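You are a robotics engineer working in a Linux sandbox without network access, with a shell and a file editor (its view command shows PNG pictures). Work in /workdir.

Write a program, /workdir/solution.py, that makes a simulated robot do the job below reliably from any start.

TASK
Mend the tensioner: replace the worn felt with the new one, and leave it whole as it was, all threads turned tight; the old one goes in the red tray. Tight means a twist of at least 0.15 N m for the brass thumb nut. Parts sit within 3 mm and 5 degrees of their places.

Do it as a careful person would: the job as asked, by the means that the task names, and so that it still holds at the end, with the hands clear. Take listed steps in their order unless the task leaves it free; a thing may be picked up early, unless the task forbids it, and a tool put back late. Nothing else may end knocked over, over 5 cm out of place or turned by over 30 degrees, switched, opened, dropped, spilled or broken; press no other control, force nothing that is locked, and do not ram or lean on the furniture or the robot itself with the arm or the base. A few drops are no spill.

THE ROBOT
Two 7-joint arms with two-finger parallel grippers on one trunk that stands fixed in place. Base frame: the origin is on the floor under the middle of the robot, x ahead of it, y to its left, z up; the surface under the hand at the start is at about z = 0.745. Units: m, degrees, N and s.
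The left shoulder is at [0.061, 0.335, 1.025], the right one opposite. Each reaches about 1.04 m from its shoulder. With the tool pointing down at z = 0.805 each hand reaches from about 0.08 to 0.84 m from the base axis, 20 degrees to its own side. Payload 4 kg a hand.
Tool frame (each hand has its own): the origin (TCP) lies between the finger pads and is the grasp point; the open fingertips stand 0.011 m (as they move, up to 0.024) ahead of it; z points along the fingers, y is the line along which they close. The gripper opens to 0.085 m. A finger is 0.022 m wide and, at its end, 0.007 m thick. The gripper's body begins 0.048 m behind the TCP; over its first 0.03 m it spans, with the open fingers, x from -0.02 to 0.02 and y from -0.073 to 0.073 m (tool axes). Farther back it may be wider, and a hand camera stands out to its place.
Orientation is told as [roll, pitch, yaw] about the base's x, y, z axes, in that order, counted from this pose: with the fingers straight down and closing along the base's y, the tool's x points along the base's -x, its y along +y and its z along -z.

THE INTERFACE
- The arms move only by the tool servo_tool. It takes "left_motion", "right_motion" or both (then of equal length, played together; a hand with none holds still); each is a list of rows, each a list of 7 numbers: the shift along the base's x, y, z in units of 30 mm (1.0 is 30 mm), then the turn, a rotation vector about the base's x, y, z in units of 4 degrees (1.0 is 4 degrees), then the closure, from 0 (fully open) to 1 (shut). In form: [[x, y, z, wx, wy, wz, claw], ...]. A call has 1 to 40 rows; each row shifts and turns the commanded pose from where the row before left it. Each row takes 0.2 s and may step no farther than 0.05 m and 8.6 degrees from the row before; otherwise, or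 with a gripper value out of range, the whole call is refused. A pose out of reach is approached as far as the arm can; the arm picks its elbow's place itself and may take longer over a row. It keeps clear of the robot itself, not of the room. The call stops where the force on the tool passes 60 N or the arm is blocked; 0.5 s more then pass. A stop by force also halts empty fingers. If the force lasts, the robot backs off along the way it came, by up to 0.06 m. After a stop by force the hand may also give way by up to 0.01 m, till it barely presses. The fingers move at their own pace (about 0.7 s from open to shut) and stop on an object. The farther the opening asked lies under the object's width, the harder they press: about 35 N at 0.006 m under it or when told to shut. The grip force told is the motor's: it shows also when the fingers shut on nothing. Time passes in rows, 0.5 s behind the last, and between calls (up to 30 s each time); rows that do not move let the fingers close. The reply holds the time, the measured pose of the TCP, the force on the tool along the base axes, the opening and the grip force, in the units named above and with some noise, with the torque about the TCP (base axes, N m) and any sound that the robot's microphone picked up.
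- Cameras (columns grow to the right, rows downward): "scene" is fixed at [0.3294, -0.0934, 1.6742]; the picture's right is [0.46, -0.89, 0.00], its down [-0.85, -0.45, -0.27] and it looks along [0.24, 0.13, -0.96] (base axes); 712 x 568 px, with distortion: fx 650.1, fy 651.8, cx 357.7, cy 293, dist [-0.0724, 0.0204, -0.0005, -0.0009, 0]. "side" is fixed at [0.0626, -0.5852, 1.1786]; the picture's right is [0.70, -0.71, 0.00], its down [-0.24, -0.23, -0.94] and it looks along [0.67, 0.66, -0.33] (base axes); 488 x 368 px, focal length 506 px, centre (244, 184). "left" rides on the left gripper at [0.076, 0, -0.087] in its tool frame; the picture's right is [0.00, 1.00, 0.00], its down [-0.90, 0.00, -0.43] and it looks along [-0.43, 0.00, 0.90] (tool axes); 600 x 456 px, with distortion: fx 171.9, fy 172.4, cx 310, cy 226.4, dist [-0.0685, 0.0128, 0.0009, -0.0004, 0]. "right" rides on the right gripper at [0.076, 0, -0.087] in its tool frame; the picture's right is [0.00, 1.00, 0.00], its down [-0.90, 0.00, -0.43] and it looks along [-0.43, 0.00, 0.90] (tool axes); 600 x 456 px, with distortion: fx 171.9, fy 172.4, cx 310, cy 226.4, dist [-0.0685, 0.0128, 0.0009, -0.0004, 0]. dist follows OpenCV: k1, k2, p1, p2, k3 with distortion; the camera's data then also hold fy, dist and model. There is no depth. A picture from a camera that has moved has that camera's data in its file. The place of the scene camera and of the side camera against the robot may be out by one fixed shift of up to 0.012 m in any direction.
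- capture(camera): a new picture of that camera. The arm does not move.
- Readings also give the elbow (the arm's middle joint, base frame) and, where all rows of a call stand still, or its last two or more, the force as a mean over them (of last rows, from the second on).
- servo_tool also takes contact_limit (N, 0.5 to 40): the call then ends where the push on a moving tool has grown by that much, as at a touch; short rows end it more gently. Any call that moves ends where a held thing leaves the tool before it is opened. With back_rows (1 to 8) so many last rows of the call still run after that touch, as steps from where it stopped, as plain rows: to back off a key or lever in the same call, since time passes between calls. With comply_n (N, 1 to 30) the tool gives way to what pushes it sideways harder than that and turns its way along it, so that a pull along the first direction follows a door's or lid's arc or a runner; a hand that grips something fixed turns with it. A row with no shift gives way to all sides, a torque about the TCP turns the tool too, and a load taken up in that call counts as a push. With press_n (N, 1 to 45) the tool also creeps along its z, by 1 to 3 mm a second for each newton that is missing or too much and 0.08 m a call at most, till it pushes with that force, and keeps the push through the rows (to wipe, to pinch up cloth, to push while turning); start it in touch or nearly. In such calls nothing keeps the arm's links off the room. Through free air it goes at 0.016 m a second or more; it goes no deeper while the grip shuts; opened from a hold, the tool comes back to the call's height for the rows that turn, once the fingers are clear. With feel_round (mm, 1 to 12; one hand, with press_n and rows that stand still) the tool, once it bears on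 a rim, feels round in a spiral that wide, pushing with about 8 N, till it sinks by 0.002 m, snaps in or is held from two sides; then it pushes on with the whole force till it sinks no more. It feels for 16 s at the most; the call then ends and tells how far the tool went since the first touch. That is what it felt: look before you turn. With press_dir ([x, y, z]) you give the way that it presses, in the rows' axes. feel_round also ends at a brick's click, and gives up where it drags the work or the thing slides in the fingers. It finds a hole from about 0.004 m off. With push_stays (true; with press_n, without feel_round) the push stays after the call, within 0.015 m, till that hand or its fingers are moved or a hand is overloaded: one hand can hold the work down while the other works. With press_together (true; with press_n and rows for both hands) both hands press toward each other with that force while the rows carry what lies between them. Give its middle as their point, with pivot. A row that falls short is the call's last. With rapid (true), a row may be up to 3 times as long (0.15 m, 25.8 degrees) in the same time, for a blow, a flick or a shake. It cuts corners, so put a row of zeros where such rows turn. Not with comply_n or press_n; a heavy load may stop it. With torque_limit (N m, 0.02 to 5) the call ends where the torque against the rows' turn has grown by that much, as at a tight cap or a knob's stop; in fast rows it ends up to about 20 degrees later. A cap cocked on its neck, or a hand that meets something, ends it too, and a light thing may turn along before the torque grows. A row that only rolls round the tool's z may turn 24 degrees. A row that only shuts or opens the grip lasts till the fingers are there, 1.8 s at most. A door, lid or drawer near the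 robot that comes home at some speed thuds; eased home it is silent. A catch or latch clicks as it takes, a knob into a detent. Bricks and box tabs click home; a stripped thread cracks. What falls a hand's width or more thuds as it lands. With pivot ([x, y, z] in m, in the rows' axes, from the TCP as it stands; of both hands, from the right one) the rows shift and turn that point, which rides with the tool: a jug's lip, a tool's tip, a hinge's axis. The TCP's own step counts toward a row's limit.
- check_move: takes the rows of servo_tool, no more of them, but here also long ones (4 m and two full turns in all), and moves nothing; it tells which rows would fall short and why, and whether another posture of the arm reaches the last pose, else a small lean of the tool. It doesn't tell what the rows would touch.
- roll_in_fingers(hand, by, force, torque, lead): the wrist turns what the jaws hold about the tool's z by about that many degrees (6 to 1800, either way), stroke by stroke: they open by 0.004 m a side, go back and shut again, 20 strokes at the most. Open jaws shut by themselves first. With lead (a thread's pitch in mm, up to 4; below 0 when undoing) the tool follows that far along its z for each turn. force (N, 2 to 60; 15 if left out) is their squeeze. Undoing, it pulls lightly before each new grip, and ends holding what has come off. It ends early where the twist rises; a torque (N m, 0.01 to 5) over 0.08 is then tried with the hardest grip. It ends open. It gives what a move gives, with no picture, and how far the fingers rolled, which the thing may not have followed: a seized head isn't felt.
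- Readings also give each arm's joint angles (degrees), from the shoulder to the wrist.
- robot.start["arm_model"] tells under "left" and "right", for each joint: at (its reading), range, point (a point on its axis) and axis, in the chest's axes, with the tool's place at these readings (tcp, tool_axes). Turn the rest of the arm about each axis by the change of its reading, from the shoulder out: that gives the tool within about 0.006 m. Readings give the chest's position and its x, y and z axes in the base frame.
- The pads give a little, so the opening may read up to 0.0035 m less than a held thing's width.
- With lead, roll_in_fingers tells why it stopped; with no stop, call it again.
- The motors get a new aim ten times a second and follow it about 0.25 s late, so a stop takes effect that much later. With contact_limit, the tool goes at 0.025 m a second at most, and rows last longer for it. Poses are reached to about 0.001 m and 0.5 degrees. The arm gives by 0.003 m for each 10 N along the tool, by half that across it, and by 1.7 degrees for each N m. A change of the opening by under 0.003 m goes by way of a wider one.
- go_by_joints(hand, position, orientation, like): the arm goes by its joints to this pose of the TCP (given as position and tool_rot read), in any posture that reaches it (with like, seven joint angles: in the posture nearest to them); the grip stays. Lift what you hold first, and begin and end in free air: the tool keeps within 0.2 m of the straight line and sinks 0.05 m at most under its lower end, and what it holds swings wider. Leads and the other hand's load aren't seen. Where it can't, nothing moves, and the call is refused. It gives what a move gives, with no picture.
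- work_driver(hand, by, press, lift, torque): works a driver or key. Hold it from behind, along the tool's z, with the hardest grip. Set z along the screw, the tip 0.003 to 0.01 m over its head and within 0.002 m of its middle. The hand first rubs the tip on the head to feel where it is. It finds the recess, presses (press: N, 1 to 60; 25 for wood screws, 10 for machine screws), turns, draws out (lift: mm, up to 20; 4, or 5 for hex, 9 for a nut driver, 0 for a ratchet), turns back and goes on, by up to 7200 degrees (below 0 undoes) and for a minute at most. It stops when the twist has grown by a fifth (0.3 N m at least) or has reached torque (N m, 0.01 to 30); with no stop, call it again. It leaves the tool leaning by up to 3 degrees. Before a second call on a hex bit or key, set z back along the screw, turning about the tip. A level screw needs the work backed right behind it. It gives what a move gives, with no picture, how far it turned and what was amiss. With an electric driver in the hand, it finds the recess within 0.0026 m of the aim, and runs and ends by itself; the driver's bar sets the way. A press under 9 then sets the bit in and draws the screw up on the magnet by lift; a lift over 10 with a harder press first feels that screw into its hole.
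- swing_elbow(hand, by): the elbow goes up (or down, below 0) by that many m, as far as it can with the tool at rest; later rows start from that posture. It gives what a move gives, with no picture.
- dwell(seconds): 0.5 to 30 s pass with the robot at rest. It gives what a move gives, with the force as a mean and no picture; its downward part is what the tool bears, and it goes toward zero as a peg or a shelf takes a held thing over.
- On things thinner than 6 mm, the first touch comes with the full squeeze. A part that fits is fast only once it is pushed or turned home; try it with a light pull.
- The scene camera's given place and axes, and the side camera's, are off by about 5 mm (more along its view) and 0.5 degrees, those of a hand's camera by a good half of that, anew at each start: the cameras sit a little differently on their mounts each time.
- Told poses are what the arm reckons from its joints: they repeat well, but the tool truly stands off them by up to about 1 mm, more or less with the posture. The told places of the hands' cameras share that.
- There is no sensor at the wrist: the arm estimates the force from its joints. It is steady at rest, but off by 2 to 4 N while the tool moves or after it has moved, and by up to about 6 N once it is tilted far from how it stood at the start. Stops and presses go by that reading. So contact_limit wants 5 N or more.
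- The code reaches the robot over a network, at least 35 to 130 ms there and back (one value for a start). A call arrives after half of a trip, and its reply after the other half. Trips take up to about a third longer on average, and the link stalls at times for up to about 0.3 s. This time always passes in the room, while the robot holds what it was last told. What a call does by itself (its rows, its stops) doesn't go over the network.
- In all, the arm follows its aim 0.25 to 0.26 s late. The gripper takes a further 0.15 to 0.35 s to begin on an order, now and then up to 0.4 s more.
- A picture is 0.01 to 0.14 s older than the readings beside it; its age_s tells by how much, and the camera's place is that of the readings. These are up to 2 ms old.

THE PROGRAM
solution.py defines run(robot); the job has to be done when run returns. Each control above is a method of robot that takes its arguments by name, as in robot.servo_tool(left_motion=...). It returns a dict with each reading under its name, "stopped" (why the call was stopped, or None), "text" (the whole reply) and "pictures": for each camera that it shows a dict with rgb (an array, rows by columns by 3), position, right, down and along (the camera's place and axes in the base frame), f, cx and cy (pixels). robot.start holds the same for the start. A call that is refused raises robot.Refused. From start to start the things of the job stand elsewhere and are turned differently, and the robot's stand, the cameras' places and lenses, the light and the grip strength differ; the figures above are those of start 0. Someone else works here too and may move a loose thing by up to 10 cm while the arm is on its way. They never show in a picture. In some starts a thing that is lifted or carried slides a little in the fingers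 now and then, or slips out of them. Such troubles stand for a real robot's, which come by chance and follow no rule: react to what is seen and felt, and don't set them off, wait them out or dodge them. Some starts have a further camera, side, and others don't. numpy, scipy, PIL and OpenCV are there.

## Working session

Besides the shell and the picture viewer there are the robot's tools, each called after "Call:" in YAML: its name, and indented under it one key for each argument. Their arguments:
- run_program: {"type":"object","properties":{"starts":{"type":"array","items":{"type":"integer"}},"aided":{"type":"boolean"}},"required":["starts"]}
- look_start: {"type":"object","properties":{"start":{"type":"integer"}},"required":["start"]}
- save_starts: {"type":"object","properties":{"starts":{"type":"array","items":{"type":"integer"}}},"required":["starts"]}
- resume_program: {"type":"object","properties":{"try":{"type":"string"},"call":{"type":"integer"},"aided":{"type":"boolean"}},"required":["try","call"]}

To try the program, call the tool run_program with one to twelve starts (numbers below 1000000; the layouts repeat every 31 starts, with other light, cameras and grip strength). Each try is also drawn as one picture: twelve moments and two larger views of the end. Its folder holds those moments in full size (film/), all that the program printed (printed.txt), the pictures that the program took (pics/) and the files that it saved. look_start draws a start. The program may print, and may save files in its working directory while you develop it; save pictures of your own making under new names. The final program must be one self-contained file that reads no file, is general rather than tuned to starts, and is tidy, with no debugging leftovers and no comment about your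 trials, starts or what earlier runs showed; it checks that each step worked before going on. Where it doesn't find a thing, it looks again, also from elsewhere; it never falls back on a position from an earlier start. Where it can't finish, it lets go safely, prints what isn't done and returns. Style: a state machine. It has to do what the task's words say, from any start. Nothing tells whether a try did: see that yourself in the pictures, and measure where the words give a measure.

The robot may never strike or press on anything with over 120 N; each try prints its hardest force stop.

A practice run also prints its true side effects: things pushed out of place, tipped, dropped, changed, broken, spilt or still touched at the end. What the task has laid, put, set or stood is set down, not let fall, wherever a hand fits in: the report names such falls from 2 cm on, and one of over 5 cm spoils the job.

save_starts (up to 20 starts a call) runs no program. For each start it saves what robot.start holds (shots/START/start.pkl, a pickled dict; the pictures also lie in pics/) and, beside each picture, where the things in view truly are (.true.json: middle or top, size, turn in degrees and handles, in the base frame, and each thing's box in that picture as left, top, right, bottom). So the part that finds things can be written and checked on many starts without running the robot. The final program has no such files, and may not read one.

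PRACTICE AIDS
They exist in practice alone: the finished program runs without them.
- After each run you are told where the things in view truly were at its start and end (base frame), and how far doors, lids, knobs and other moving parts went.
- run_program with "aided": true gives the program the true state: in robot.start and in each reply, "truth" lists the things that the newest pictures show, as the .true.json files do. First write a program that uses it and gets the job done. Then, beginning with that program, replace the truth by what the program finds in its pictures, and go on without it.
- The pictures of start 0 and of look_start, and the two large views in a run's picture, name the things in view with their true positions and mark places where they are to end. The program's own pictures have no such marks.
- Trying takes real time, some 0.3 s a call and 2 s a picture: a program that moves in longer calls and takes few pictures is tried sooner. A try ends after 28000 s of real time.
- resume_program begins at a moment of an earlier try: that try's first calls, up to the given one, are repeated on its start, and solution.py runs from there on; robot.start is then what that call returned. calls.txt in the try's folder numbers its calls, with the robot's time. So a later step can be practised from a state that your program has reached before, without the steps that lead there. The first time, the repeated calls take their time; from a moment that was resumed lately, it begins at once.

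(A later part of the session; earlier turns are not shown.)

```bash
cd /workdir && sed -n 1,420p solution.py
```

```text
"""Mends the wire tensioner: takes the stack apart, swaps the felt and screws it tight again."""
from typing import NamedTuple

import cv2
import numpy as np
from scipy.optimize import least_squares
from scipy.spatial.transform import Rotation

UP = np.array([0.0, 0.0, 1.0])
STILL = np.zeros(3)
LEVEL = Rotation.identity()

# The bench and the parts, in metres; heights count from the table top.
TABLE = 0.745
PLATE_SIZE = (0.170, 0.070)
PLATE_TOP = 0.004
LABEL_OFFSET = 0.0275
POST_OFFSET = 0.062
HOLDER_SEAT = 0.018
TRAY_SIZE = (0.100, 0.080)
TRAY_RIM = 0.020
TRAY_FLOOR = 0.004
TRAY_INSIDE = 0.042    # a part this near to the tray's middle lies in it


class Part(NamedTuple):
    name: str
    width: float      # where the fingers hold it
    height: float
    radius: float
    seat: float       # of its foot, when it sits on the stud
    tips: float       # how far over its foot the fingertips end
    rings: tuple      # its round edges, each as radius and height over its foot


NUT = Part("thumb nut", 0.0295, 0.013, 0.015, 0.035, 0.0015, ((0.0031, 0.013), (0.0147, 0.013)))
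DISC = Part("pressure disc", 0.020, 0.015, 0.018, 0.020, 0.0055, ((0.0028, 0.015), (0.0102, 0.015), (0.018, 0.003)))
UPTURNED = DISC._replace(width=0.036, tips=0.008, rings=((0.0028, 0.015), (0.018, 0.015)))      # the disc, upside down
WORN = Part("worn felt", 0.0335, 0.006, 0.017, 0.014, 0.001, ((0.0035, 0.006), (0.017, 0.006)))
NEW = WORN._replace(name="new felt")


class Trouble(Exception):
    """The job cannot go on."""


class Slip(Exception):
    """The part has left the fingers."""


def at_height(point, z):
    return np.array([point[0], point[1], z])


def apart(a, b):
    return float(np.hypot(a[0] - b[0], a[1] - b[1]))


def direction(degrees):
    angle = np.radians(degrees)
    return np.stack([np.cos(angle), np.sin(angle), np.zeros_like(angle)], axis=-1)


def ramp(value, low, high):
    return np.clip((value - low) / (high - low), 0.0, 1.0)


# ---------------------------------------------------------------- seeing

class View:
    """A picture with its camera's model; `fix` shifts and turns the camera in its own axes."""

    def __init__(self, picture, fix=np.zeros(6)):
        self.picture = picture
        self.rgb = np.asarray(picture["rgb"])[..., :3]
        axes = np.array([picture["right"], picture["down"], picture["along"]], float)
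        self.origin = np.array(picture["position"], float) + fix[:3] @ axes
        self.axes = Rotation.from_rotvec(fix[3:]).as_matrix() @ axes
        self.focal = np.array([picture["f"], picture.get("fy", picture["f"])], float)
        self.centre = np.array([picture["cx"], picture["cy"]], float)
        self.dist = np.zeros(5) if picture.get("dist") is None else np.array(picture["dist"], float)
        self.size = np.array(self.rgb.shape[1::-1])

    def pixels(self, points):
        local = (np.asarray(points, float) - self.origin) @ self.axes.T
        depth = np.maximum(local[..., 2], 1e-6)
        x, y = local[..., 0] / depth, local[..., 1] / depth
        r2 = x * x + y * y
        k1, k2, p1, p2, k3 = self.dist
        gain = 1 + r2 * (k1 + r2 * (k2 + r2 * k3))
        bent = np.stack([x * gain + 2 * p1 * x * y + p2 * (r2 + 2 * x * x),
                         y * gain + 2 * p2 * x * y + p1 * (r2 + 2 * y * y)], axis=-1)
        in_field = r2 < 0.4 * np.sum((self.size / self.focal) ** 2)
        return np.where(in_field[..., None], bent * self.focal + self.centre, -10.0)

    def behind(self, point, z):
        """Where the line of sight through a point reaches the height `z`."""
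        ray = point - self.origin
        return self.origin + ray * (z - self.origin[2]) / ray[2]

    def sample(self, points):
        """The colours at a grid of points, and which of these points the picture shows."""
        at = self.pixels(points).astype(np.float32)
        shown = np.all((at > 1) & (at < self.size - 2), axis=-1)
        colours = cv2.remap(self.rgb.astype(np.float32), at, None, cv2.INTER_CUBIC, borderMode=cv2.BORDER_REPLICATE)
        return np.maximum(colours, 0) * shown[..., None], shown

    def white(self, near, half=0.2):
        """The colour of the table, the brightest wide surface round a point."""
        colours, shown = self.sample(square(near, half, half / 40))
        colours = colours[shown]
        if len(colours) < 50:
            return np.full(3, 255.0)
        level = colours.min(axis=1)
        low, high = np.percentile(level, [75, 92])
        return np.median(colours[(level >= low) & (level <= high)], axis=0) + 1


def square(centre, half, step):
    line = np.arange(-round(half / step), round(half / step) + 1) * step
    x, y = np.meshgrid(line, line)
    return np.stack([x, y, np.zeros_like(x)], axis=-1) + centre


class Plan:
    """A view redrawn from straight above, on the plane through `centre` that is level or turned by `lean`."""

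    def __init__(self, view, centre, half, step, white, lean=LEVEL):
        self.step = step
        self.points = centre + square(STILL, half, step) @ lean.as_matrix().T
        colours, self.shown = view.sample(self.points)
        self.rgb = (colours / white).astype(np.float32)
        red, green, blue = np.moveaxis(self.rgb, -1, 0)
        self.light = self.rgb.mean(axis=-1)
        self.yellow = (green - blue) / (green + blue + 0.05)
        self.red = (red - green) / (red + green + 0.05)

    def offsets(self, reach):
        return np.moveaxis(square(STILL, reach + 2 * self.step, self.step)[..., :2], -1, 0)

    def mean(self, layer, weights):
        return cv2.filter2D(layer.astype(np.float32), -1, (weights / np.abs(weights).sum()).astype(np.float32))

    def zone(self, layer, inner, outer):
        """The layer's mean between two circles round each point."""
        radius = np.hypot(*self.offsets(outer))
        return self.mean(layer, 1.0 * ((radius >= inner) & (radius <= outer)))

    def slopes(self):
        level = np.log(self.rgb + 0.1)
        per_mm = 0.001 / (8 * self.step)
        return cv2.Sobel(level, -1, 1, 0) * per_mm, cv2.Sobel(level, -1, 0, 1) * per_mm

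    def edges(self):
        return np.sqrt(sum(slope ** 2 for slope in self.slopes()).sum(axis=-1))

    def ring(self, radius):
        """How well the edges round each point follow a circle: 1 for a whole one, 0 for none."""
        dx, dy = self.slopes()
        energy = (dx * dx + dy * dy).sum(axis=-1) + 0.03 ** 2
        x, y = self.offsets(radius)
        weights = np.maximum(0, 1 - np.abs(np.hypot(x, y) - radius) / (1.2 * self.step))
        weights, angle = weights / weights.sum(), 2 * np.arctan2(y, x)
        return sum(cv2.filter2D(layer.sum(axis=-1) / energy, -1, (weights * wave).astype(np.float32))
                   for layer, wave in ((dx * dx - dy * dy, np.cos(angle)), (2 * dx * dy, np.sin(angle))))

    def peaks(self, score, least, spacing=0.02):
        """The local maxima of a score as (value, point), the best first."""
        size = 2 * int(spacing / self.step) + 1
        score = (score * self.shown).astype(np.float32)
        top = (score >= least) & (score >= cv2.dilate(score, np.ones((size, size), np.uint8)))
        return sorted(zip(score[top], self.points[top]), key=lambda peak: -peak[0])


def find_tensioner(view, near, half):
    """The top of the brass nut on its labelled plate, and the way the label faces; or None."""
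    def label_contrast(foot, out):
        """For each way from the stud, how much darker a strip across it is than the plate on both its sides."""
        inner, strip, outer = (np.log((view.sample(foot + ways * (out + shift) + line)[0] / white).mean(axis=-1) + 0.1)
                               for shift in (-0.008, 0, 0.008))
        return np.clip(np.minimum(inner, outer) - strip, -0.1, 0.3).mean(axis=1)

    white = view.white(at_height(near, TABLE), half)
    plan = Plan(view, at_height(near, TABLE + NUT.seat + NUT.height), half, 0.002, white)
    brass = ramp(plan.yellow, 0.12, 0.28)
    ways = direction(np.arange(0.0, 360.0, 2.0))[:, None]
    line = np.cross(UP, ways) * np.linspace(-0.036, 0.036, 25)[:, None]
    found = []
    for score, top in plan.peaks(plan.zone(brass, 0.004, 0.013) - plan.zone(brass, 0.018, 0.026), 0.8):
        foot = at_height(top, TABLE + PLATE_TOP)
        contrast = np.max([label_contrast(foot, out) for out in LABEL_OFFSET + np.arange(-0.004, 0.005, 0.002)], axis=0)
        contrast[ways[:, 0] @ top > 0] = 0
        if contrast.max() > 0.12:
            found.append((contrast.max() * score, top, ways[contrast.argmax(), 0]))
    return max(found, key=lambda entry: entry[0])[1:] if found else None


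def find_holder(view, near, half):
    """Where a white felt lies on the black holder, as (score, top of the felt)."""
    white = view.white(at_height(near, TABLE), half)
    top = Plan(view, at_height(near, TABLE + HOLDER_SEAT + NEW.height), half, 0.002, white)
    base = Plan(view, at_height(near, TABLE + 0.005), half, 0.002, white)
    pale, black = ramp(top.light, 0.35, 0.55) * (top.yellow < 0.2), ramp(base.light, 0.55, 0.35)
    score = top.zone(pale, 0.006, 0.014) * base.zone(black, 0.020, 0.028) * base.zone(1 - black, 0.036, 0.044)
    return top.peaks(score, 0.6)


def find_tray(view, near, half):
    """Where the red tray stands, as (score, middle of its rim)."""
    white = view.white(at_height(near, TABLE), half)
    plan = Plan(view, at_height(near, TABLE + TRAY_RIM), half, 0.003, white)
    red = ramp(plan.red, 0.16, 0.28) * (plan.yellow < 0.2)
    layer = red - (1 - red) * ramp(plan.light, 0.4, 0.6)
    x, y = plan.offsets(np.hypot(*TRAY_SIZE) / 2)
    fits = []
    for cos, sin, _ in direction(np.arange(0.0, 180.0, 7.5)):
        inside = (np.abs(x * cos + y * sin) < TRAY_SIZE[0] / 2) & (np.abs(y * cos - x * sin) < TRAY_SIZE[1] / 2)
        fits.append(plan.mean(layer, 1.0 * inside))
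    return plan.peaks(np.max(fits, axis=0), 0.27, 0.05)


def likeness(plan, part):
    """How well the colours round each point suit the part's top, from 0 to 1."""
    brass, dark = ramp(plan.yellow, 0.15, 0.3), ramp(plan.light, 0.55, 0.4)
    plain = ramp(plan.red, 0.3, 0.2)
    if part is NUT:
        glaring = ramp(plan.yellow, 0.04, 0.1) * ramp(plan.light, 1.05, 1.2)
        return plan.zone(np.maximum(brass, glaring), 0.005, 0.012)
    if part is WORN:
        return plan.zone(dark * plain * ramp(plan.yellow, 0.42, 0.3), 0.006, 0.014)
    if part is NEW:
        pale = ramp(plan.light, 0.3, 0.45) * plain * (1 - brass)
        return plan.zone(pale * ramp(plan.edges(), 0.25, 0.1), 0.007, 0.0135)
    steel = ramp(plan.light, 0.15, 0.3) * plain * (1 - brass)
    face = plan.zone(plan.light, 0.0045, 0.009)
    return plan.zone(steel, 0.0045, 0.009) * ramp(plan.zone(plan.light, 0, 0.0016) / (face + 0.01), 0.9, 0.65)


def part_scores(view, part, foot, half, white, lean=LEVEL):
    """A plan at the height of the part's top, and how well each of its points suits that top's middle."""
    plans = {rise: Plan(view, foot + rise * lean.apply(UP), half + 0.022, 0.001, white, lean) for _, rise in part.rings}
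    weights = np.sqrt([radius for radius, _ in part.rings])
    fit = np.average([plans[rise].ring(radius) for radius, rise in part.rings], axis=0, weights=weights)
    return plans[part.height], fit * likeness(plans[part.height], part)


def find_part(view, part, foot, half, least=0.2):
    """Where the part lies level with `foot` and near it, as (score, its foot)."""
    top, scores = part_scores(view, part, foot, half, view.white(at_height(foot, TABLE)))
    return [(score, point - part.height * UP) for score, point in top.peaks(scores, least, 0.01)
            if apart(point, foot) <= half]


def fit_lean(views, part, ground):
    """How the part leans whose lowest edge is near `ground`, as (score, its foot, yaw, tilt)."""
    whites = [view.white(at_height(ground, TABLE)) for view in views]
    fits = []
    for yaw, tilt in [(0, 0)] + [(yaw, tilt) for tilt in (10, 20, 30, 40, 50, 60) for yaw in range(0, 360, 20)]:
        lean = attitude(yaw, tilt)
        foot = ground + part.radius * np.sin(np.radians(tilt)) * UP
        tops, scores = zip(*(part_scores(view, part, foot, 0.012, white, lean) for view, white in zip(views, whites)))
        for score, point in tops[0].peaks(np.mean(scores, axis=0), 0.1)[:1]:
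            fits.append((score, point - part.height * lean.apply(UP), yaw, tilt))
    return max(fits, key=lambda fit: fit[0], default=(0, ground, 0, 0))


def identify(view, foot):
    """Which part it is that lies at this place."""
    def best_score(part):
        return max((score for score, _ in find_part(view, part, foot, 0.014)), default=0)

    return max((NUT, DISC, WORN, NEW), key=best_score)


def centre_of(view, part, foot, on_pin=False):
    """The part's foot to a fraction of a millimetre, from the edges of its top; a pin hides those of its hole."""
    def misfit(x):
        return np.concatenate([np.linalg.norm(edge - x[:2], axis=1) - size for edge, size in zip(edges, x[2:])])

    ways = direction(np.arange(0.0, 360.0, 7.5))
    rays = np.arange(len(ways))
    reach = np.arange(-0.002, 0.00201, 0.00025)
    rings = part.rings[1:] if on_pin else part.rings[:1] if part in (NUT, DISC) else part.rings
    radii = [radius for radius, _ in rings]
    centre = foot + part.height * UP
    for _ in range(3):
        edges = []
        for radius in radii:
            colours = np.sqrt(view.sample(centre + ways[:, None] * (radius + reach)[:, None])[0] + 5)
            change = colours[:, 4:] - colours[:, :-4]
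            if part is NUT:
                strength = change[..., 0] - 0.7 * change[..., 2]
            elif part is DISC:
                strength = change.sum(axis=-1)
            else:
                strength = np.linalg.norm(change, axis=-1)
            k = np.clip(strength.argmax(axis=1), 1, strength.shape[1] - 2)
            before, peak, after = (strength[rays, k + shift] for shift in (-1, 0, 1))
            between = np.clip(0.5 * (before - after) / np.minimum(before - 2 * peak + after, -1e-6), -1, 1)
            edges.append(1000 * ways[:, :2] * (radius + reach[k + 2] + 0.00025 * between)[:, None])
        fit = least_squares(misfit, np.r_[0, 0, 1000 * np.array(radii)], loss="cauchy", f_scale=0.3)
        centre = centre + np.r_[fit.x[:2], 0] / 1000
    return centre - part.height * UP


def shows_boss(view, foot):
    """Whether the nut lies upside down: then its boss ends at the top, and its rim lower down."""
    white = view.white(at_height(foot, TABLE))
    top, shoulder = (Plan(view, foot + rise * UP, 0.018, 0.0005, white) for rise in (NUT.height, 0.009))
    score = top.ring(0.007) + shoulder.ring(0.007) + shoulder.ring(0.0147) - top.ring(0.0147)
    return score[np.linalg.norm((top.points - foot)[..., :2], axis=-1) < 0.0008].max() > 0.75


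def fit_camera(marks, top, height_doubt):
    """The hand camera's true mounting and the nut's true top, from its (picture, pixel) in several views."""
    def unpack(x):
        return np.r_[x[:3] / 1000, np.radians(x[3:6])], top + x[6:] / 1000

    def misfit(x):
        fix, point = unpack(x)
        seen = np.concatenate([View(picture, fix).pixels(point) - pixel for picture, pixel in marks])
        return np.r_[seen / 0.25, x[:3] / 3.0, x[3:6] / 0.3, x[6:8] / 30, x[8] / (1000 * height_doubt)]

    fit = least_squares(misfit, np.zeros(9))
    return (*unpack(fit.x), 0.25 * np.abs(fit.fun[:2 * len(marks)]).max())


class TableMap:
    """Where the hand camera last saw bare table."""
    HALF, STEP = 0.27, 0.003

    def __init__(self, centre):
        self.centre = centre
        self.points = square(centre, self.HALF, self.STEP)
        self.bare = np.zeros(self.points.shape[:2], bool)
        self.once_bare = self.bare.copy()

    def update(self, view, tcp, turn):
        plan = Plan(view, self.centre, self.HALF, self.STEP, view.white(at_height(tcp, TABLE)))
        bare = (plan.light > 0.45) & (np.abs(plan.yellow) < 0.08) & (np.abs(plan.red) < 0.08) & (plan.edges() < 0.05)
        camera, rays = (view.origin - tcp) @ turn.as_matrix(), (self.points - view.origin) @ turn.as_matrix()
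        at_tips = camera + rays * (camera[2] + 0.026) / np.maximum(-rays[..., 2:], 1e-6)
        past_tips = at_tips[..., 0] + 0.026
        behind_fingers = (past_tips > 0) & (np.abs(at_tips[..., 1]) < 0.05 + 1.5 * past_tips)
        near = np.linalg.norm(rays, axis=-1) < 0.36
        seen = cv2.erode((plan.shown & near & ~behind_fingers).astype(np.uint8), np.ones((5, 5), np.uint8)) > 0
        self.bare[seen] = bare[seen]
        self.once_bare |= self.bare

    def within(self, point, radius):
        return np.linalg.norm((self.points - point)[..., :2], axis=-1) < radius

    def block(self, point, radius):
        self.bare &= ~self.within(point, radius)

    def unblock(self, point, radius):
        self.bare |= self.once_bare & self.within(point, radius)

    def room(self):
        """Each point's distance from anything that is not bare table."""
        return self.STEP * cv2.distanceTransform(np.pad(self.bare, 1).astype(np.uint8), cv2.DIST_L2, 5)[1:-1, 1:-1]


# ---------------------------------------------------------------- moving

FULL_GAP = 0.085
HOVER = 0.062         # the empty fingertips travel this high
ELBOW_LEAN = -20.0    # degrees out of the upright plane; keeps the elbow over the bench
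ELBOW_AHEAD = np.array([0.0, 40.0, 0.0, 80.0, 0.0, 60.0, 0.0])      # joint angles of the plainest posture
EASY_REACH = 0.720    # from shoulder to wrist
FULL_REACH = 0.732


def attitude(yaw, tilt=0.0):
    """The fingers point down, lean forward by `tilt` and are then turned by `yaw`."""
    return Rotation.from_euler("yz", [-tilt, yaw], degrees=True)


def wrapped(degrees):
    return (degrees + 180.0) % 360.0 - 180.0


def tip_length(gap):
    """How far the fingertips stand ahead of the TCP at this opening."""
    return float(np.interp(gap, [0.0, 0.021, 0.035, 0.047, 0.059, 0.085],
                           [0.0241, 0.0243, 0.0235, 0.0220, 0.0196, 0.0113]))


class Step(NamedTuple):
    """One row of a motion: a shift, a rotation vector in degrees, and a new opening if any."""
    shift: np.ndarray = STILL
    twist: np.ndarray = STILL
    opening: float = None


def spin(degrees, rise=0.0):
    """The steps that turn the upright tool about its axis."""
    count = max(1, int(np.ceil(abs(degrees) / 24)))
    return [Step(UP * rise / count, UP * degrees / count)] * count


class Kinematics:
    def __init__(self, model, chest):
        self.at = np.array(model["at"])
        self.points = np.array(model["point"]) + chest
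        self.axes = np.array(model["axis"]) / np.linalg.norm(model["axis"], axis=1, keepdims=True)
        self.tcp = np.array(model["tcp"]) + chest
        self.tool = np.array(model["tool_axes"]).T
        self.shoulder = self.points[1]
        self.hand_length = float((self.tcp - self.points[5]) @ self.tool[:, 2])

    def forward(self, joints):
        """The TCP, the tool's turn and the elbow's lean at these joint angles."""
        turns = Rotation.from_rotvec(self.axes * np.radians(joints - self.at)[:, None]).as_matrix()
        turn, shift, points = np.eye(3), np.zeros(3), []
        for own, point in zip(turns, self.points):
            points.append(turn @ point + shift)
            shift = turn @ (point - own @ point) + shift
            turn = turn @ own
        line, elbow = points[5] - points[1], points[3] - points[1]
```

```bash
cd /workdir && sed -n 420,860p solution.py
```

```text
        line, elbow = points[5] - points[1], points[3] - points[1]
        left = np.cross(UP, line)
        above = np.cross(line, left)
        lean = np.arctan2(elbow @ left / np.linalg.norm(left), elbow @ above / np.linalg.norm(above))
        tool_turn = Rotation.from_matrix(turn @ self.tool @ np.diag([-1.0, 1.0, -1.0]))
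        return turn @ self.tcp + shift, tool_turn, np.degrees(lean)

    def posture(self, tcp, turn):
        """The joint angles for a pose, with the elbow ahead of the shoulder and leaning toward the bench."""
        def misfit(joints):
            at, turned, lean = self.forward(joints)
            return np.r_[1000 * (at - tcp), (turned * turn.inv()).as_rotvec(degrees=True), 0.1 * (lean - ELBOW_LEAN)]
        return wrapped(least_squares(misfit, ELBOW_AHEAD, max_nfev=100).x)

    def stretch(self, tcp, turn):
        return np.linalg.norm(tcp + turn.apply(UP) * self.hand_length - self.shoulder, axis=-1)


class Arm:
    """One arm, steered by a working point that rides with the tool."""

    def __init__(self, robot, side):
        self.robot, self.side, self.reply = robot, side, robot.start
        self.model = Kinematics(robot.start["arm_model"][side], np.array(robot.start["chest position"]))
        self.lead = STILL       # from the TCP to the working point, in the axes of the upright tool
        self.opening = FULL_GAP
        self.held = None        # the width of what the fingers carry
        self.aim, self.aim_turn = self.tcp, self.turn

    def read(self, name):
        return np.array(self.reply[f"{self.side}_{name}"], float)

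    @property
    def tcp(self):
        return self.read("position")

    @property
    def turn(self):
        return Rotation.from_euler("xyz", self.read("tool_rot"), degrees=True)

    @property
    def point(self):
        return self.tcp + self.turn.apply(self.lead)

    @property
    def gap(self):
        return float(self.read("finger_gap"))

    @property
    def yaw(self):
        return self.aim_turn.as_euler("xyz", degrees=True)[2]

    @property
    def tilt(self):
        return -self.aim_turn.as_euler("xyz", degrees=True)[1]

    def steer_by(self, point):
        self.lead = self.turn.inv().apply(point - self.tcp)

    def heading(self, point):
        """The yaw for work at a point: the camera on the robot's side, the wrist clear of its stop."""
        out = point - self.model.shoulder
        return np.degrees(np.arctan2(out[1], out[0])) - 25.0

    def stretch(self, points):
        """From the shoulder to the wrist, when the upright hand hovers over a point."""
        return self.model.stretch(points * [1, 1, 0] + (TABLE + HOVER + tip_length(0.03)) * UP, attitude(0))

    def tilt_for(self, tips, yaw, wanted=0):
        """The lean of the fingers, as near to `wanted` as may be, that brings their tips to a point; or None."""
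        for tilt in sorted(range(-21, 46, 3), key=lambda tilt: abs(tilt - min(wanted, 21))):
            turn = attitude(yaw, tilt)
            if self.model.stretch(tips + turn.apply(UP) * tip_length(0.03), turn) <= EASY_REACH:
                return tilt
        return None

    def call(self, control, **arguments):
        self.reply = getattr(self.robot, control)(hand=self.side, **arguments)
        self.aim, self.aim_turn = self.tcp, self.turn
        return self.reply["stopped"]

    def go_by_joints(self, tcp, turn):
        return self.call("go_by_joints", position=tcp.tolist(), like=self.model.posture(tcp, turn).tolist(),
                         orientation=turn.as_euler("xyz", degrees=True).tolist())

    def play(self, steps, **limits):
        """Plays a list of steps; returns why they ended early, if they did."""
        for first in range(0, len(steps), 40):
            rows = []
            for step in steps[first:first + 40]:
                self.opening = self.opening if step.opening is None else step.opening
                self.aim = self.aim + step.shift
                self.aim_turn = Rotation.from_rotvec(step.twist, degrees=True) * self.aim_turn
                rows.append([*(step.shift / 0.03).tolist(), *(step.twist / 4).tolist(), 1 - self.opening / FULL_GAP])
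            self.reply = self.robot.servo_tool(**{f"{self.side}_motion": rows}, **limits)
            stop = self.reply["stopped"] or ("out of reach" if "out of reach" in self.reply["text"] else None)
            if stop or "press_n" in limits:
                self.aim, self.aim_turn = self.tcp, self.turn
            if self.held and (self.gap < self.held - 0.004 or "left the tool" in (stop or "")):
                raise Slip
            if stop:
                return stop
        return None

    def true_aim(self):
        """Draws the reckoned aim toward the measured place, so that no drift builds up."""
        self.aim = (self.aim + self.tcp) / 2

    def steps_to(self, goal, turn=None, speed=0.12, floor=None):
        """The steps that take the working point straight to `goal`, but nowhere lower than `floor(point)`."""
        start, tcp = self.aim + self.aim_turn.apply(self.lead), self.aim
        twist = STILL if turn is None else (turn * self.aim_turn.inv()).as_rotvec(degrees=True)
        count = int(np.ceil(max(np.linalg.norm(goal - start) / (0.2 * speed), np.linalg.norm(twist) / 7, 1)))
        steps = []
        for share in np.linspace(0, 1, count + 1)[1:]:
            point = start + share * (goal - start)
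            if floor:
                point[2] = max(point[2], floor(point))
            reached = point - (Rotation.from_rotvec(share * twist, degrees=True) * self.aim_turn).apply(self.lead)
            steps.append(Step(reached - tcp, twist / count))
            tcp = reached
        return steps

    def move(self, goal, turn=None, speed=0.12, floor=None, **limits):
        stop = self.play(self.steps_to(goal, turn, speed, floor) + [Step()], **limits)
        self.true_aim()
        return stop

    def lower(self, goal, speed=0.015):
        """Lowers the working point to `goal`, or until it bears on something; returns its height."""
        before = np.inf
        for _ in range(5):
            if not self.move(goal, speed=speed, contact_limit=6) or before - self.point[2] < 0.0006:
                break
            before = self.point[2]
        return self.point[2]

    def steps_round_to(self, yaw):
        return spin(wrapped(yaw - self.yaw))

    def set_opening(self, opening):
        self.play([Step(opening=opening)])


# ---------------------------------------------------------------- the job

BENCH = np.array([0.65, 0.0, TABLE])
REST = {"left": np.array([0.38, 0.20, 1.10]), "right": np.array([0.36, -0.42, 1.10])}
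CARRY = 0.036         # a carried part travels this high,
OVER_STUD = 0.053     # and this high near the stud
NUT_LOOSE = 0.041     # the nut's foot where the thread begins
PITCH = 0.001
STROKE = 120.0
TIGHT = (0.35, 0.22)  # N m at the wrist: the twist tried first, and the least that will do if the fingers skid
SQUEEZE = 0.008       # the opening asked for lies this far under a part's width
SETBACKS = 20
YAWS = (0, 15, *range(-15, -151, -15))      # the turns from its usual heading that the wrist allows
# The two turns that right a part: the fingers' lean and the height of the grip before and after, and
# where the grip lies across the fingertips.
RIGHTING = {NUT: (((-55, 0.005), (35, 0.015), 0.008), ((-55, 0.015), (35, 0.008), -0.004)),
            UPTURNED: (((-35, 0.0135), (21, 0.016), 0.0), ((-55, 0.016), (35, 0.011), -0.004))}


def finger_edges(part, foot, yaw):
    """Where the two open fingertips come down beside a part: one edge, the middle and the other edge of each."""
    return [foot + side * (part.width / 2 + 0.010) * direction(yaw + 90) + edge * direction(yaw)
            for side in (1, -1) for edge in (-0.011, 0, 0.011)]


class Job:
    """The state machine: each state is a method that returns the next state."""

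    def __init__(self, robot):
        self.robot = robot
        self.arms = {side: Arm(robot, side) for side in ("left", "right")}
        self.arm = None
        self.todo = [("undo the thumb nut", NUT, self.unscrew),
                     ("take the thumb nut off", NUT, self.park),
                     ("take the pressure disc off", DISC, self.park),
                     ("put the worn felt in the tray", WORN, self.discard),
                     ("fit the new felt", NEW, self.fit),
                     ("fit the pressure disc", DISC, self.fit),
                     ("put the thumb nut on", NUT, self.fit),
                     ("turn the thumb nut tight", NUT, self.screw)]
        self.setbacks = 0
        self.fix, self.marks = np.zeros(6), []      # the hand camera's correction, and the views it rests on
        self.stud = self.front = self.map = None    # the stud's axis at the table top; the way the plate faces
        self.tray = self.holder = None
        self.places = {}                            # the foot of each part
        self.lean = None                            # yaw and tilt of the part in view, if it does not lie flat
        self.misses, self.snags = 0, []             # grips that failed, and where the fingers met something
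        self.grip_tilt = 0                          # the tool's lean at which the held part is level
        self.strokes = 0                            # how many strokes the thread is long

    @property
    def part(self):
        return self.todo[0][1]

    @property
    def along(self):
        """The way of the plate's long side."""
        return np.cross(UP, self.front)

    def beside_stud(self, ahead, aside):
        return self.stud + ahead * self.front + aside * self.along

    def run(self):
        state = self.survey
        try:
            while state:
                try:
                    state = state()
                except Slip:
                    state = self.slipped
        except (Trouble, self.robot.Refused) as reason:
            self.let_go()
            print(f"Stopped: {reason}. Not done: {'; '.join(step[0] for step in self.todo) or 'move the hand clear'}.")

    def retry(self, state, reason):
        self.setbacks += 1
        if self.setbacks > SETBACKS:
            raise Trouble(reason)
        print(f"{reason}; trying again")
        return state

    def step_done(self):
        print(f"done: {self.todo.pop(0)[0]}")
        return self.next_step

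    def next_step(self):
        if not self.todo:
            return self.withdraw
        _, part, goal = self.todo[0]
        if goal in (self.unscrew, self.screw) or self.arm.held:
            return goal
        if goal == self.discard and self.tray is None:
            return self.seek_tray
        return self.grip if self.on_stud(part) else self.find

    # ---- finding the bench

    def survey(self):
        """Finds the tensioner, the holder and the tray, and chooses the arm."""
        found = None
        for pictures in self.survey_pictures():
            for view in (View(pictures[name]) for name in ("scene", "side", "left", "right") if name in pictures):
                found = found or find_tensioner(view, BENCH, 0.5)
                if found:
                    self.note_loose_things(view, found[0])
            if found and self.holder is not None:
                break
        if not found:
            raise Trouble("the tensioner is not to be seen")
        top, self.front = found
        self.stud = at_height(top, TABLE)

        def effort(arm):
            to_holder = 0 if self.holder is None else arm.stretch(self.holder)
            return arm.stretch(self.stud) + 0.3 * to_holder + 10 * max(0, arm.stretch(self.stud) - FULL_REACH)

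        self.arm, idle = sorted(self.arms.values(), key=effort)
        idle.move(REST[idle.side], speed=0.2)
        return self.overview

    def survey_pictures(self):
        yield self.robot.start["pictures"]
        for tilt in (25, 45):
            for arm in self.arms.values():
                arm.move(REST[arm.side], attitude(0, tilt), speed=0.2)
            yield {name: self.robot.capture(camera=name)["pictures"][name] for name in ("scene", "left", "right")}

    def note_loose_things(self, view, near):
        """Takes the holder and the tray from a view if they are still unknown."""
        if self.holder is None:
            for _, top in find_holder(view, near, 0.4)[:1]:
                self.holder = self.places[NEW] = at_height(top, TABLE + HOLDER_SEAT)
        if self.tray is None:
            for _, rim in find_tray(view, near, 0.4)[:1]:
                self.tray = at_height(rim, TABLE + TRAY_FLOOR)

    def overview(self):
        """Brings the hand over the bench and finds the nut with its camera."""
        arm = self.arm
        back = -direction(arm.heading(self.stud) + 25.0)
        if arm.go_by_joints(at_height(self.stud + 0.08 * back, TABLE + 0.185), attitude(arm.heading(self.stud))):
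            raise Trouble("the way to the bench is blocked")
        self.marks, self.map = [], TableMap(self.stud)
        for shift in (STILL, 0.04 * back, -0.05 * UP):
            arm.move(arm.point + shift)
            view = self.look()
            if self.sight_nut(view, 0.045):
                self.note_loose_things(view, self.stud)
                return self.calibrate
        raise Trouble("the thumb nut is not to be seen from close by")

    def sight_nut(self, view, within):
        """Adds a view of the seated nut to those that fix the camera and the stud."""
        found = find_part(view, NUT, self.stud + NUT.seat * UP, within, 0.4)
        if found:
            self.marks.append((view.picture, view.pixels(centre_of(view, NUT, found[0][1]) + NUT.height * UP)))
            self.fit_stud(0.001)
        return bool(found)

    def fit_stud(self, height_doubt):
        stack = (NUT.seat + NUT.height) * UP
        self.fix, top, miss = fit_camera(self.marks, self.stud + stack, height_doubt)
        self.stud = at_height(top, self.stud[2])
        return miss

    def circle_nut(self, turns):
        """Views the seated nut with the hand turned to several sides; tells how many views show it."""
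        count = 0
        for turn in turns:
            self.arm.play(self.arm.steps_round_to(self.arm.heading(self.stud) + turn) + [Step()] * 2)
            count += self.sight_nut(self.look(), 0.02)
        return count

    def calibrate(self):
        """Views the nut from all round and touches its top: this gives the stud and the camera's error."""
        arm = self.arm
        arm.lead, arm.opening = -tip_length(0.03) * UP, 0.05
        self.travel(self.stud + (HOVER + 0.02) * UP, attitude(arm.heading(self.stud)))
        if self.circle_nut((0, -STROKE / 2, -STROKE)) < 2:
            return self.retry(self.overview, "the thumb nut is not where it seemed to be")
        level = self.touch_nut() - NUT.seat - NUT.height
        if abs(level - TABLE) > 0.005:
            return self.retry(self.overview, "the thumb nut is not felt where it was seen")
        self.stud = at_height(self.stud, level)
        self.fit_stud(0.0002)
        seen_close = self.reach_round_nut(self.stud + NUT.seat * UP) and self.circle_nut((-STROKE, 0))
        if not seen_close or self.fit_stud(0.0002) > 1.0:
            self.rise(HOVER)
            return self.retry(self.overview, "the views of the thumb nut disagree")
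        self.places.update({part: self.stud + part.seat * UP for part in (NUT, DISC, WORN)})
        return self.next_step

    def touch_nut(self):
        """The height of the seated nut's top, felt with the fingertips."""
        arm = self.arm
        top = self.stud + (NUT.seat + NUT.height) * UP
        arm.lead = -tip_length(0.015) * UP
        self.rise(HOVER)
        arm.set_opening(0.015)
        arm.move(top + 0.008 * UP, speed=0.05)
        height = arm.lower(top - 0.006 * UP, speed=0.01)
        arm.move(top + 0.010 * UP, speed=0.05)
        return height

    # ---- the thread

    def reach_round_nut(self, foot):
        arm = self.arm
        arm.lead = -(tip_length(NUT.width) + NUT.tips) * UP
        arm.set_opening(NUT.width + 0.011)
        arm.move(at_height(foot, arm.point[2]), attitude(arm.yaw))
        return arm.lower(foot, speed=0.025) < foot[2] + 0.002

    def regrip_nut(self, foot, yaw):
        """Opens, winds the hand back to `yaw` and grips the nut again."""
        arm = self.arm
        arm.play([Step(opening=NUT.width + 0.010), *arm.steps_round_to(yaw), Step()])
        arm.true_aim()
        arm.play([*arm.steps_to(foot, attitude(yaw)), Step(opening=NUT.width - SQUEEZE)])
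        if abs(arm.gap - NUT.width) > 0.0025:
            raise Trouble("the thumb nut is not between the fingers")

    def nut_lifts(self):
        """Tries the gripped nut with a light pull; a thread that holds it keeps the hand down."""
        before = self.arm.point[2]
        self.arm.play([Step(0.004 * UP), Step()])
        risen = self.arm.point[2] - before
        self.arm.play([Step(-0.004 * UP)])
        return risen > 0.002

    def unscrew(self):
        arm, rise = self.arm, PITCH * STROKE / 360
        if not self.reach_round_nut(self.places[NUT]):
            self.rise(HOVER)
            return self.retry(self.overview, "the fingers do not pass the thumb nut")
        expected = round((NUT_LOOSE - NUT.seat) / rise)
        while self.strokes < 2 * expected:
            foot = self.stud + min(NUT.seat + self.strokes * rise, NUT_LOOSE) * UP
            self.regrip_nut(foot, arm.heading(self.stud) - STROKE)
            arm.play(spin(STROKE, rise))
            self.strokes += 1
            if self.strokes >= expected - 1 and self.nut_lifts():
                self.places[NUT] = self.seat(NUT)
                arm.steer_by(self.places[NUT])
                arm.held = NUT.width
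                return self.step_done()
        raise Trouble("the thumb nut does not come off")

    def screw(self):
        """Starts the nut on its thread and runs it down."""
        arm, rise = self.arm, PITCH * STROKE / 360
        yaw, loose = arm.heading(self.stud), self.seat(NUT)
        if not self.reach_round_nut(loose):
            return self.retry(self.refit_nut, "the fingers do not pass the thumb nut")
        for _ in range(7):
            self.regrip_nut(loose, yaw)
            arm.play([Step(-0.002 * UP), *spin(-STROKE, -rise), Step(0.002 * UP)])
            if not self.nut_lifts():
                break
        else:
            return self.retry(self.refit_nut, "the thread does not take")
        for stroke in range(1, self.strokes + 7):
            self.regrip_nut(loose - min(stroke * rise, NUT_LOOSE - NUT.seat) * UP, yaw)
            resists = arm.play(spin(-STROKE, -rise), torque_limit=0.25)
            if (resists or stroke >= self.strokes) and self.tighten(np.interp(stroke - self.strokes, (1, 4), TIGHT)):
                return self.check_stack
        raise Trouble("the thumb nut does not come tight")

    def tighten(self, torque):
        arm = self.arm
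        arm.play([Step(opening=NUT.width + 0.010), *arm.steps_round_to(arm.heading(self.stud) - 20)])
        stop = arm.call("roll_in_fingers", by=90, force=25, torque=float(torque), lead=1000 * PITCH)
        return "torque asked" in (stop or "")

    def refit_nut(self):
        self.arm.set_opening(NUT.width + 0.011)
        self.rise(HOVER)
        self.todo[:0] = [("take the thumb nut off again", NUT, self.park), ("put the thumb nut on", NUT, self.fit)]
        return self.next_step

    def check_stack(self):
        """The tight nut must stand as high as it did before."""
        off = self.touch_nut() - self.stud[2] - NUT.seat - NUT.height
        if abs(off) > 0.002:
            raise Trouble(f"the thumb nut is tight {1000 * off:.1f} mm off its seat")
        return self.step_done()

    # ---- fetching a part

    def seat(self, part):
        """The foot of a part that rests loosely on the stud."""
        return self.stud + (NUT_LOOSE if part is NUT else part.seat) * UP

    def on_stud(self, part):
        return part in self.places and apart(self.places[part], self.stud) < 0.001

    def off_plate(self, point):
```

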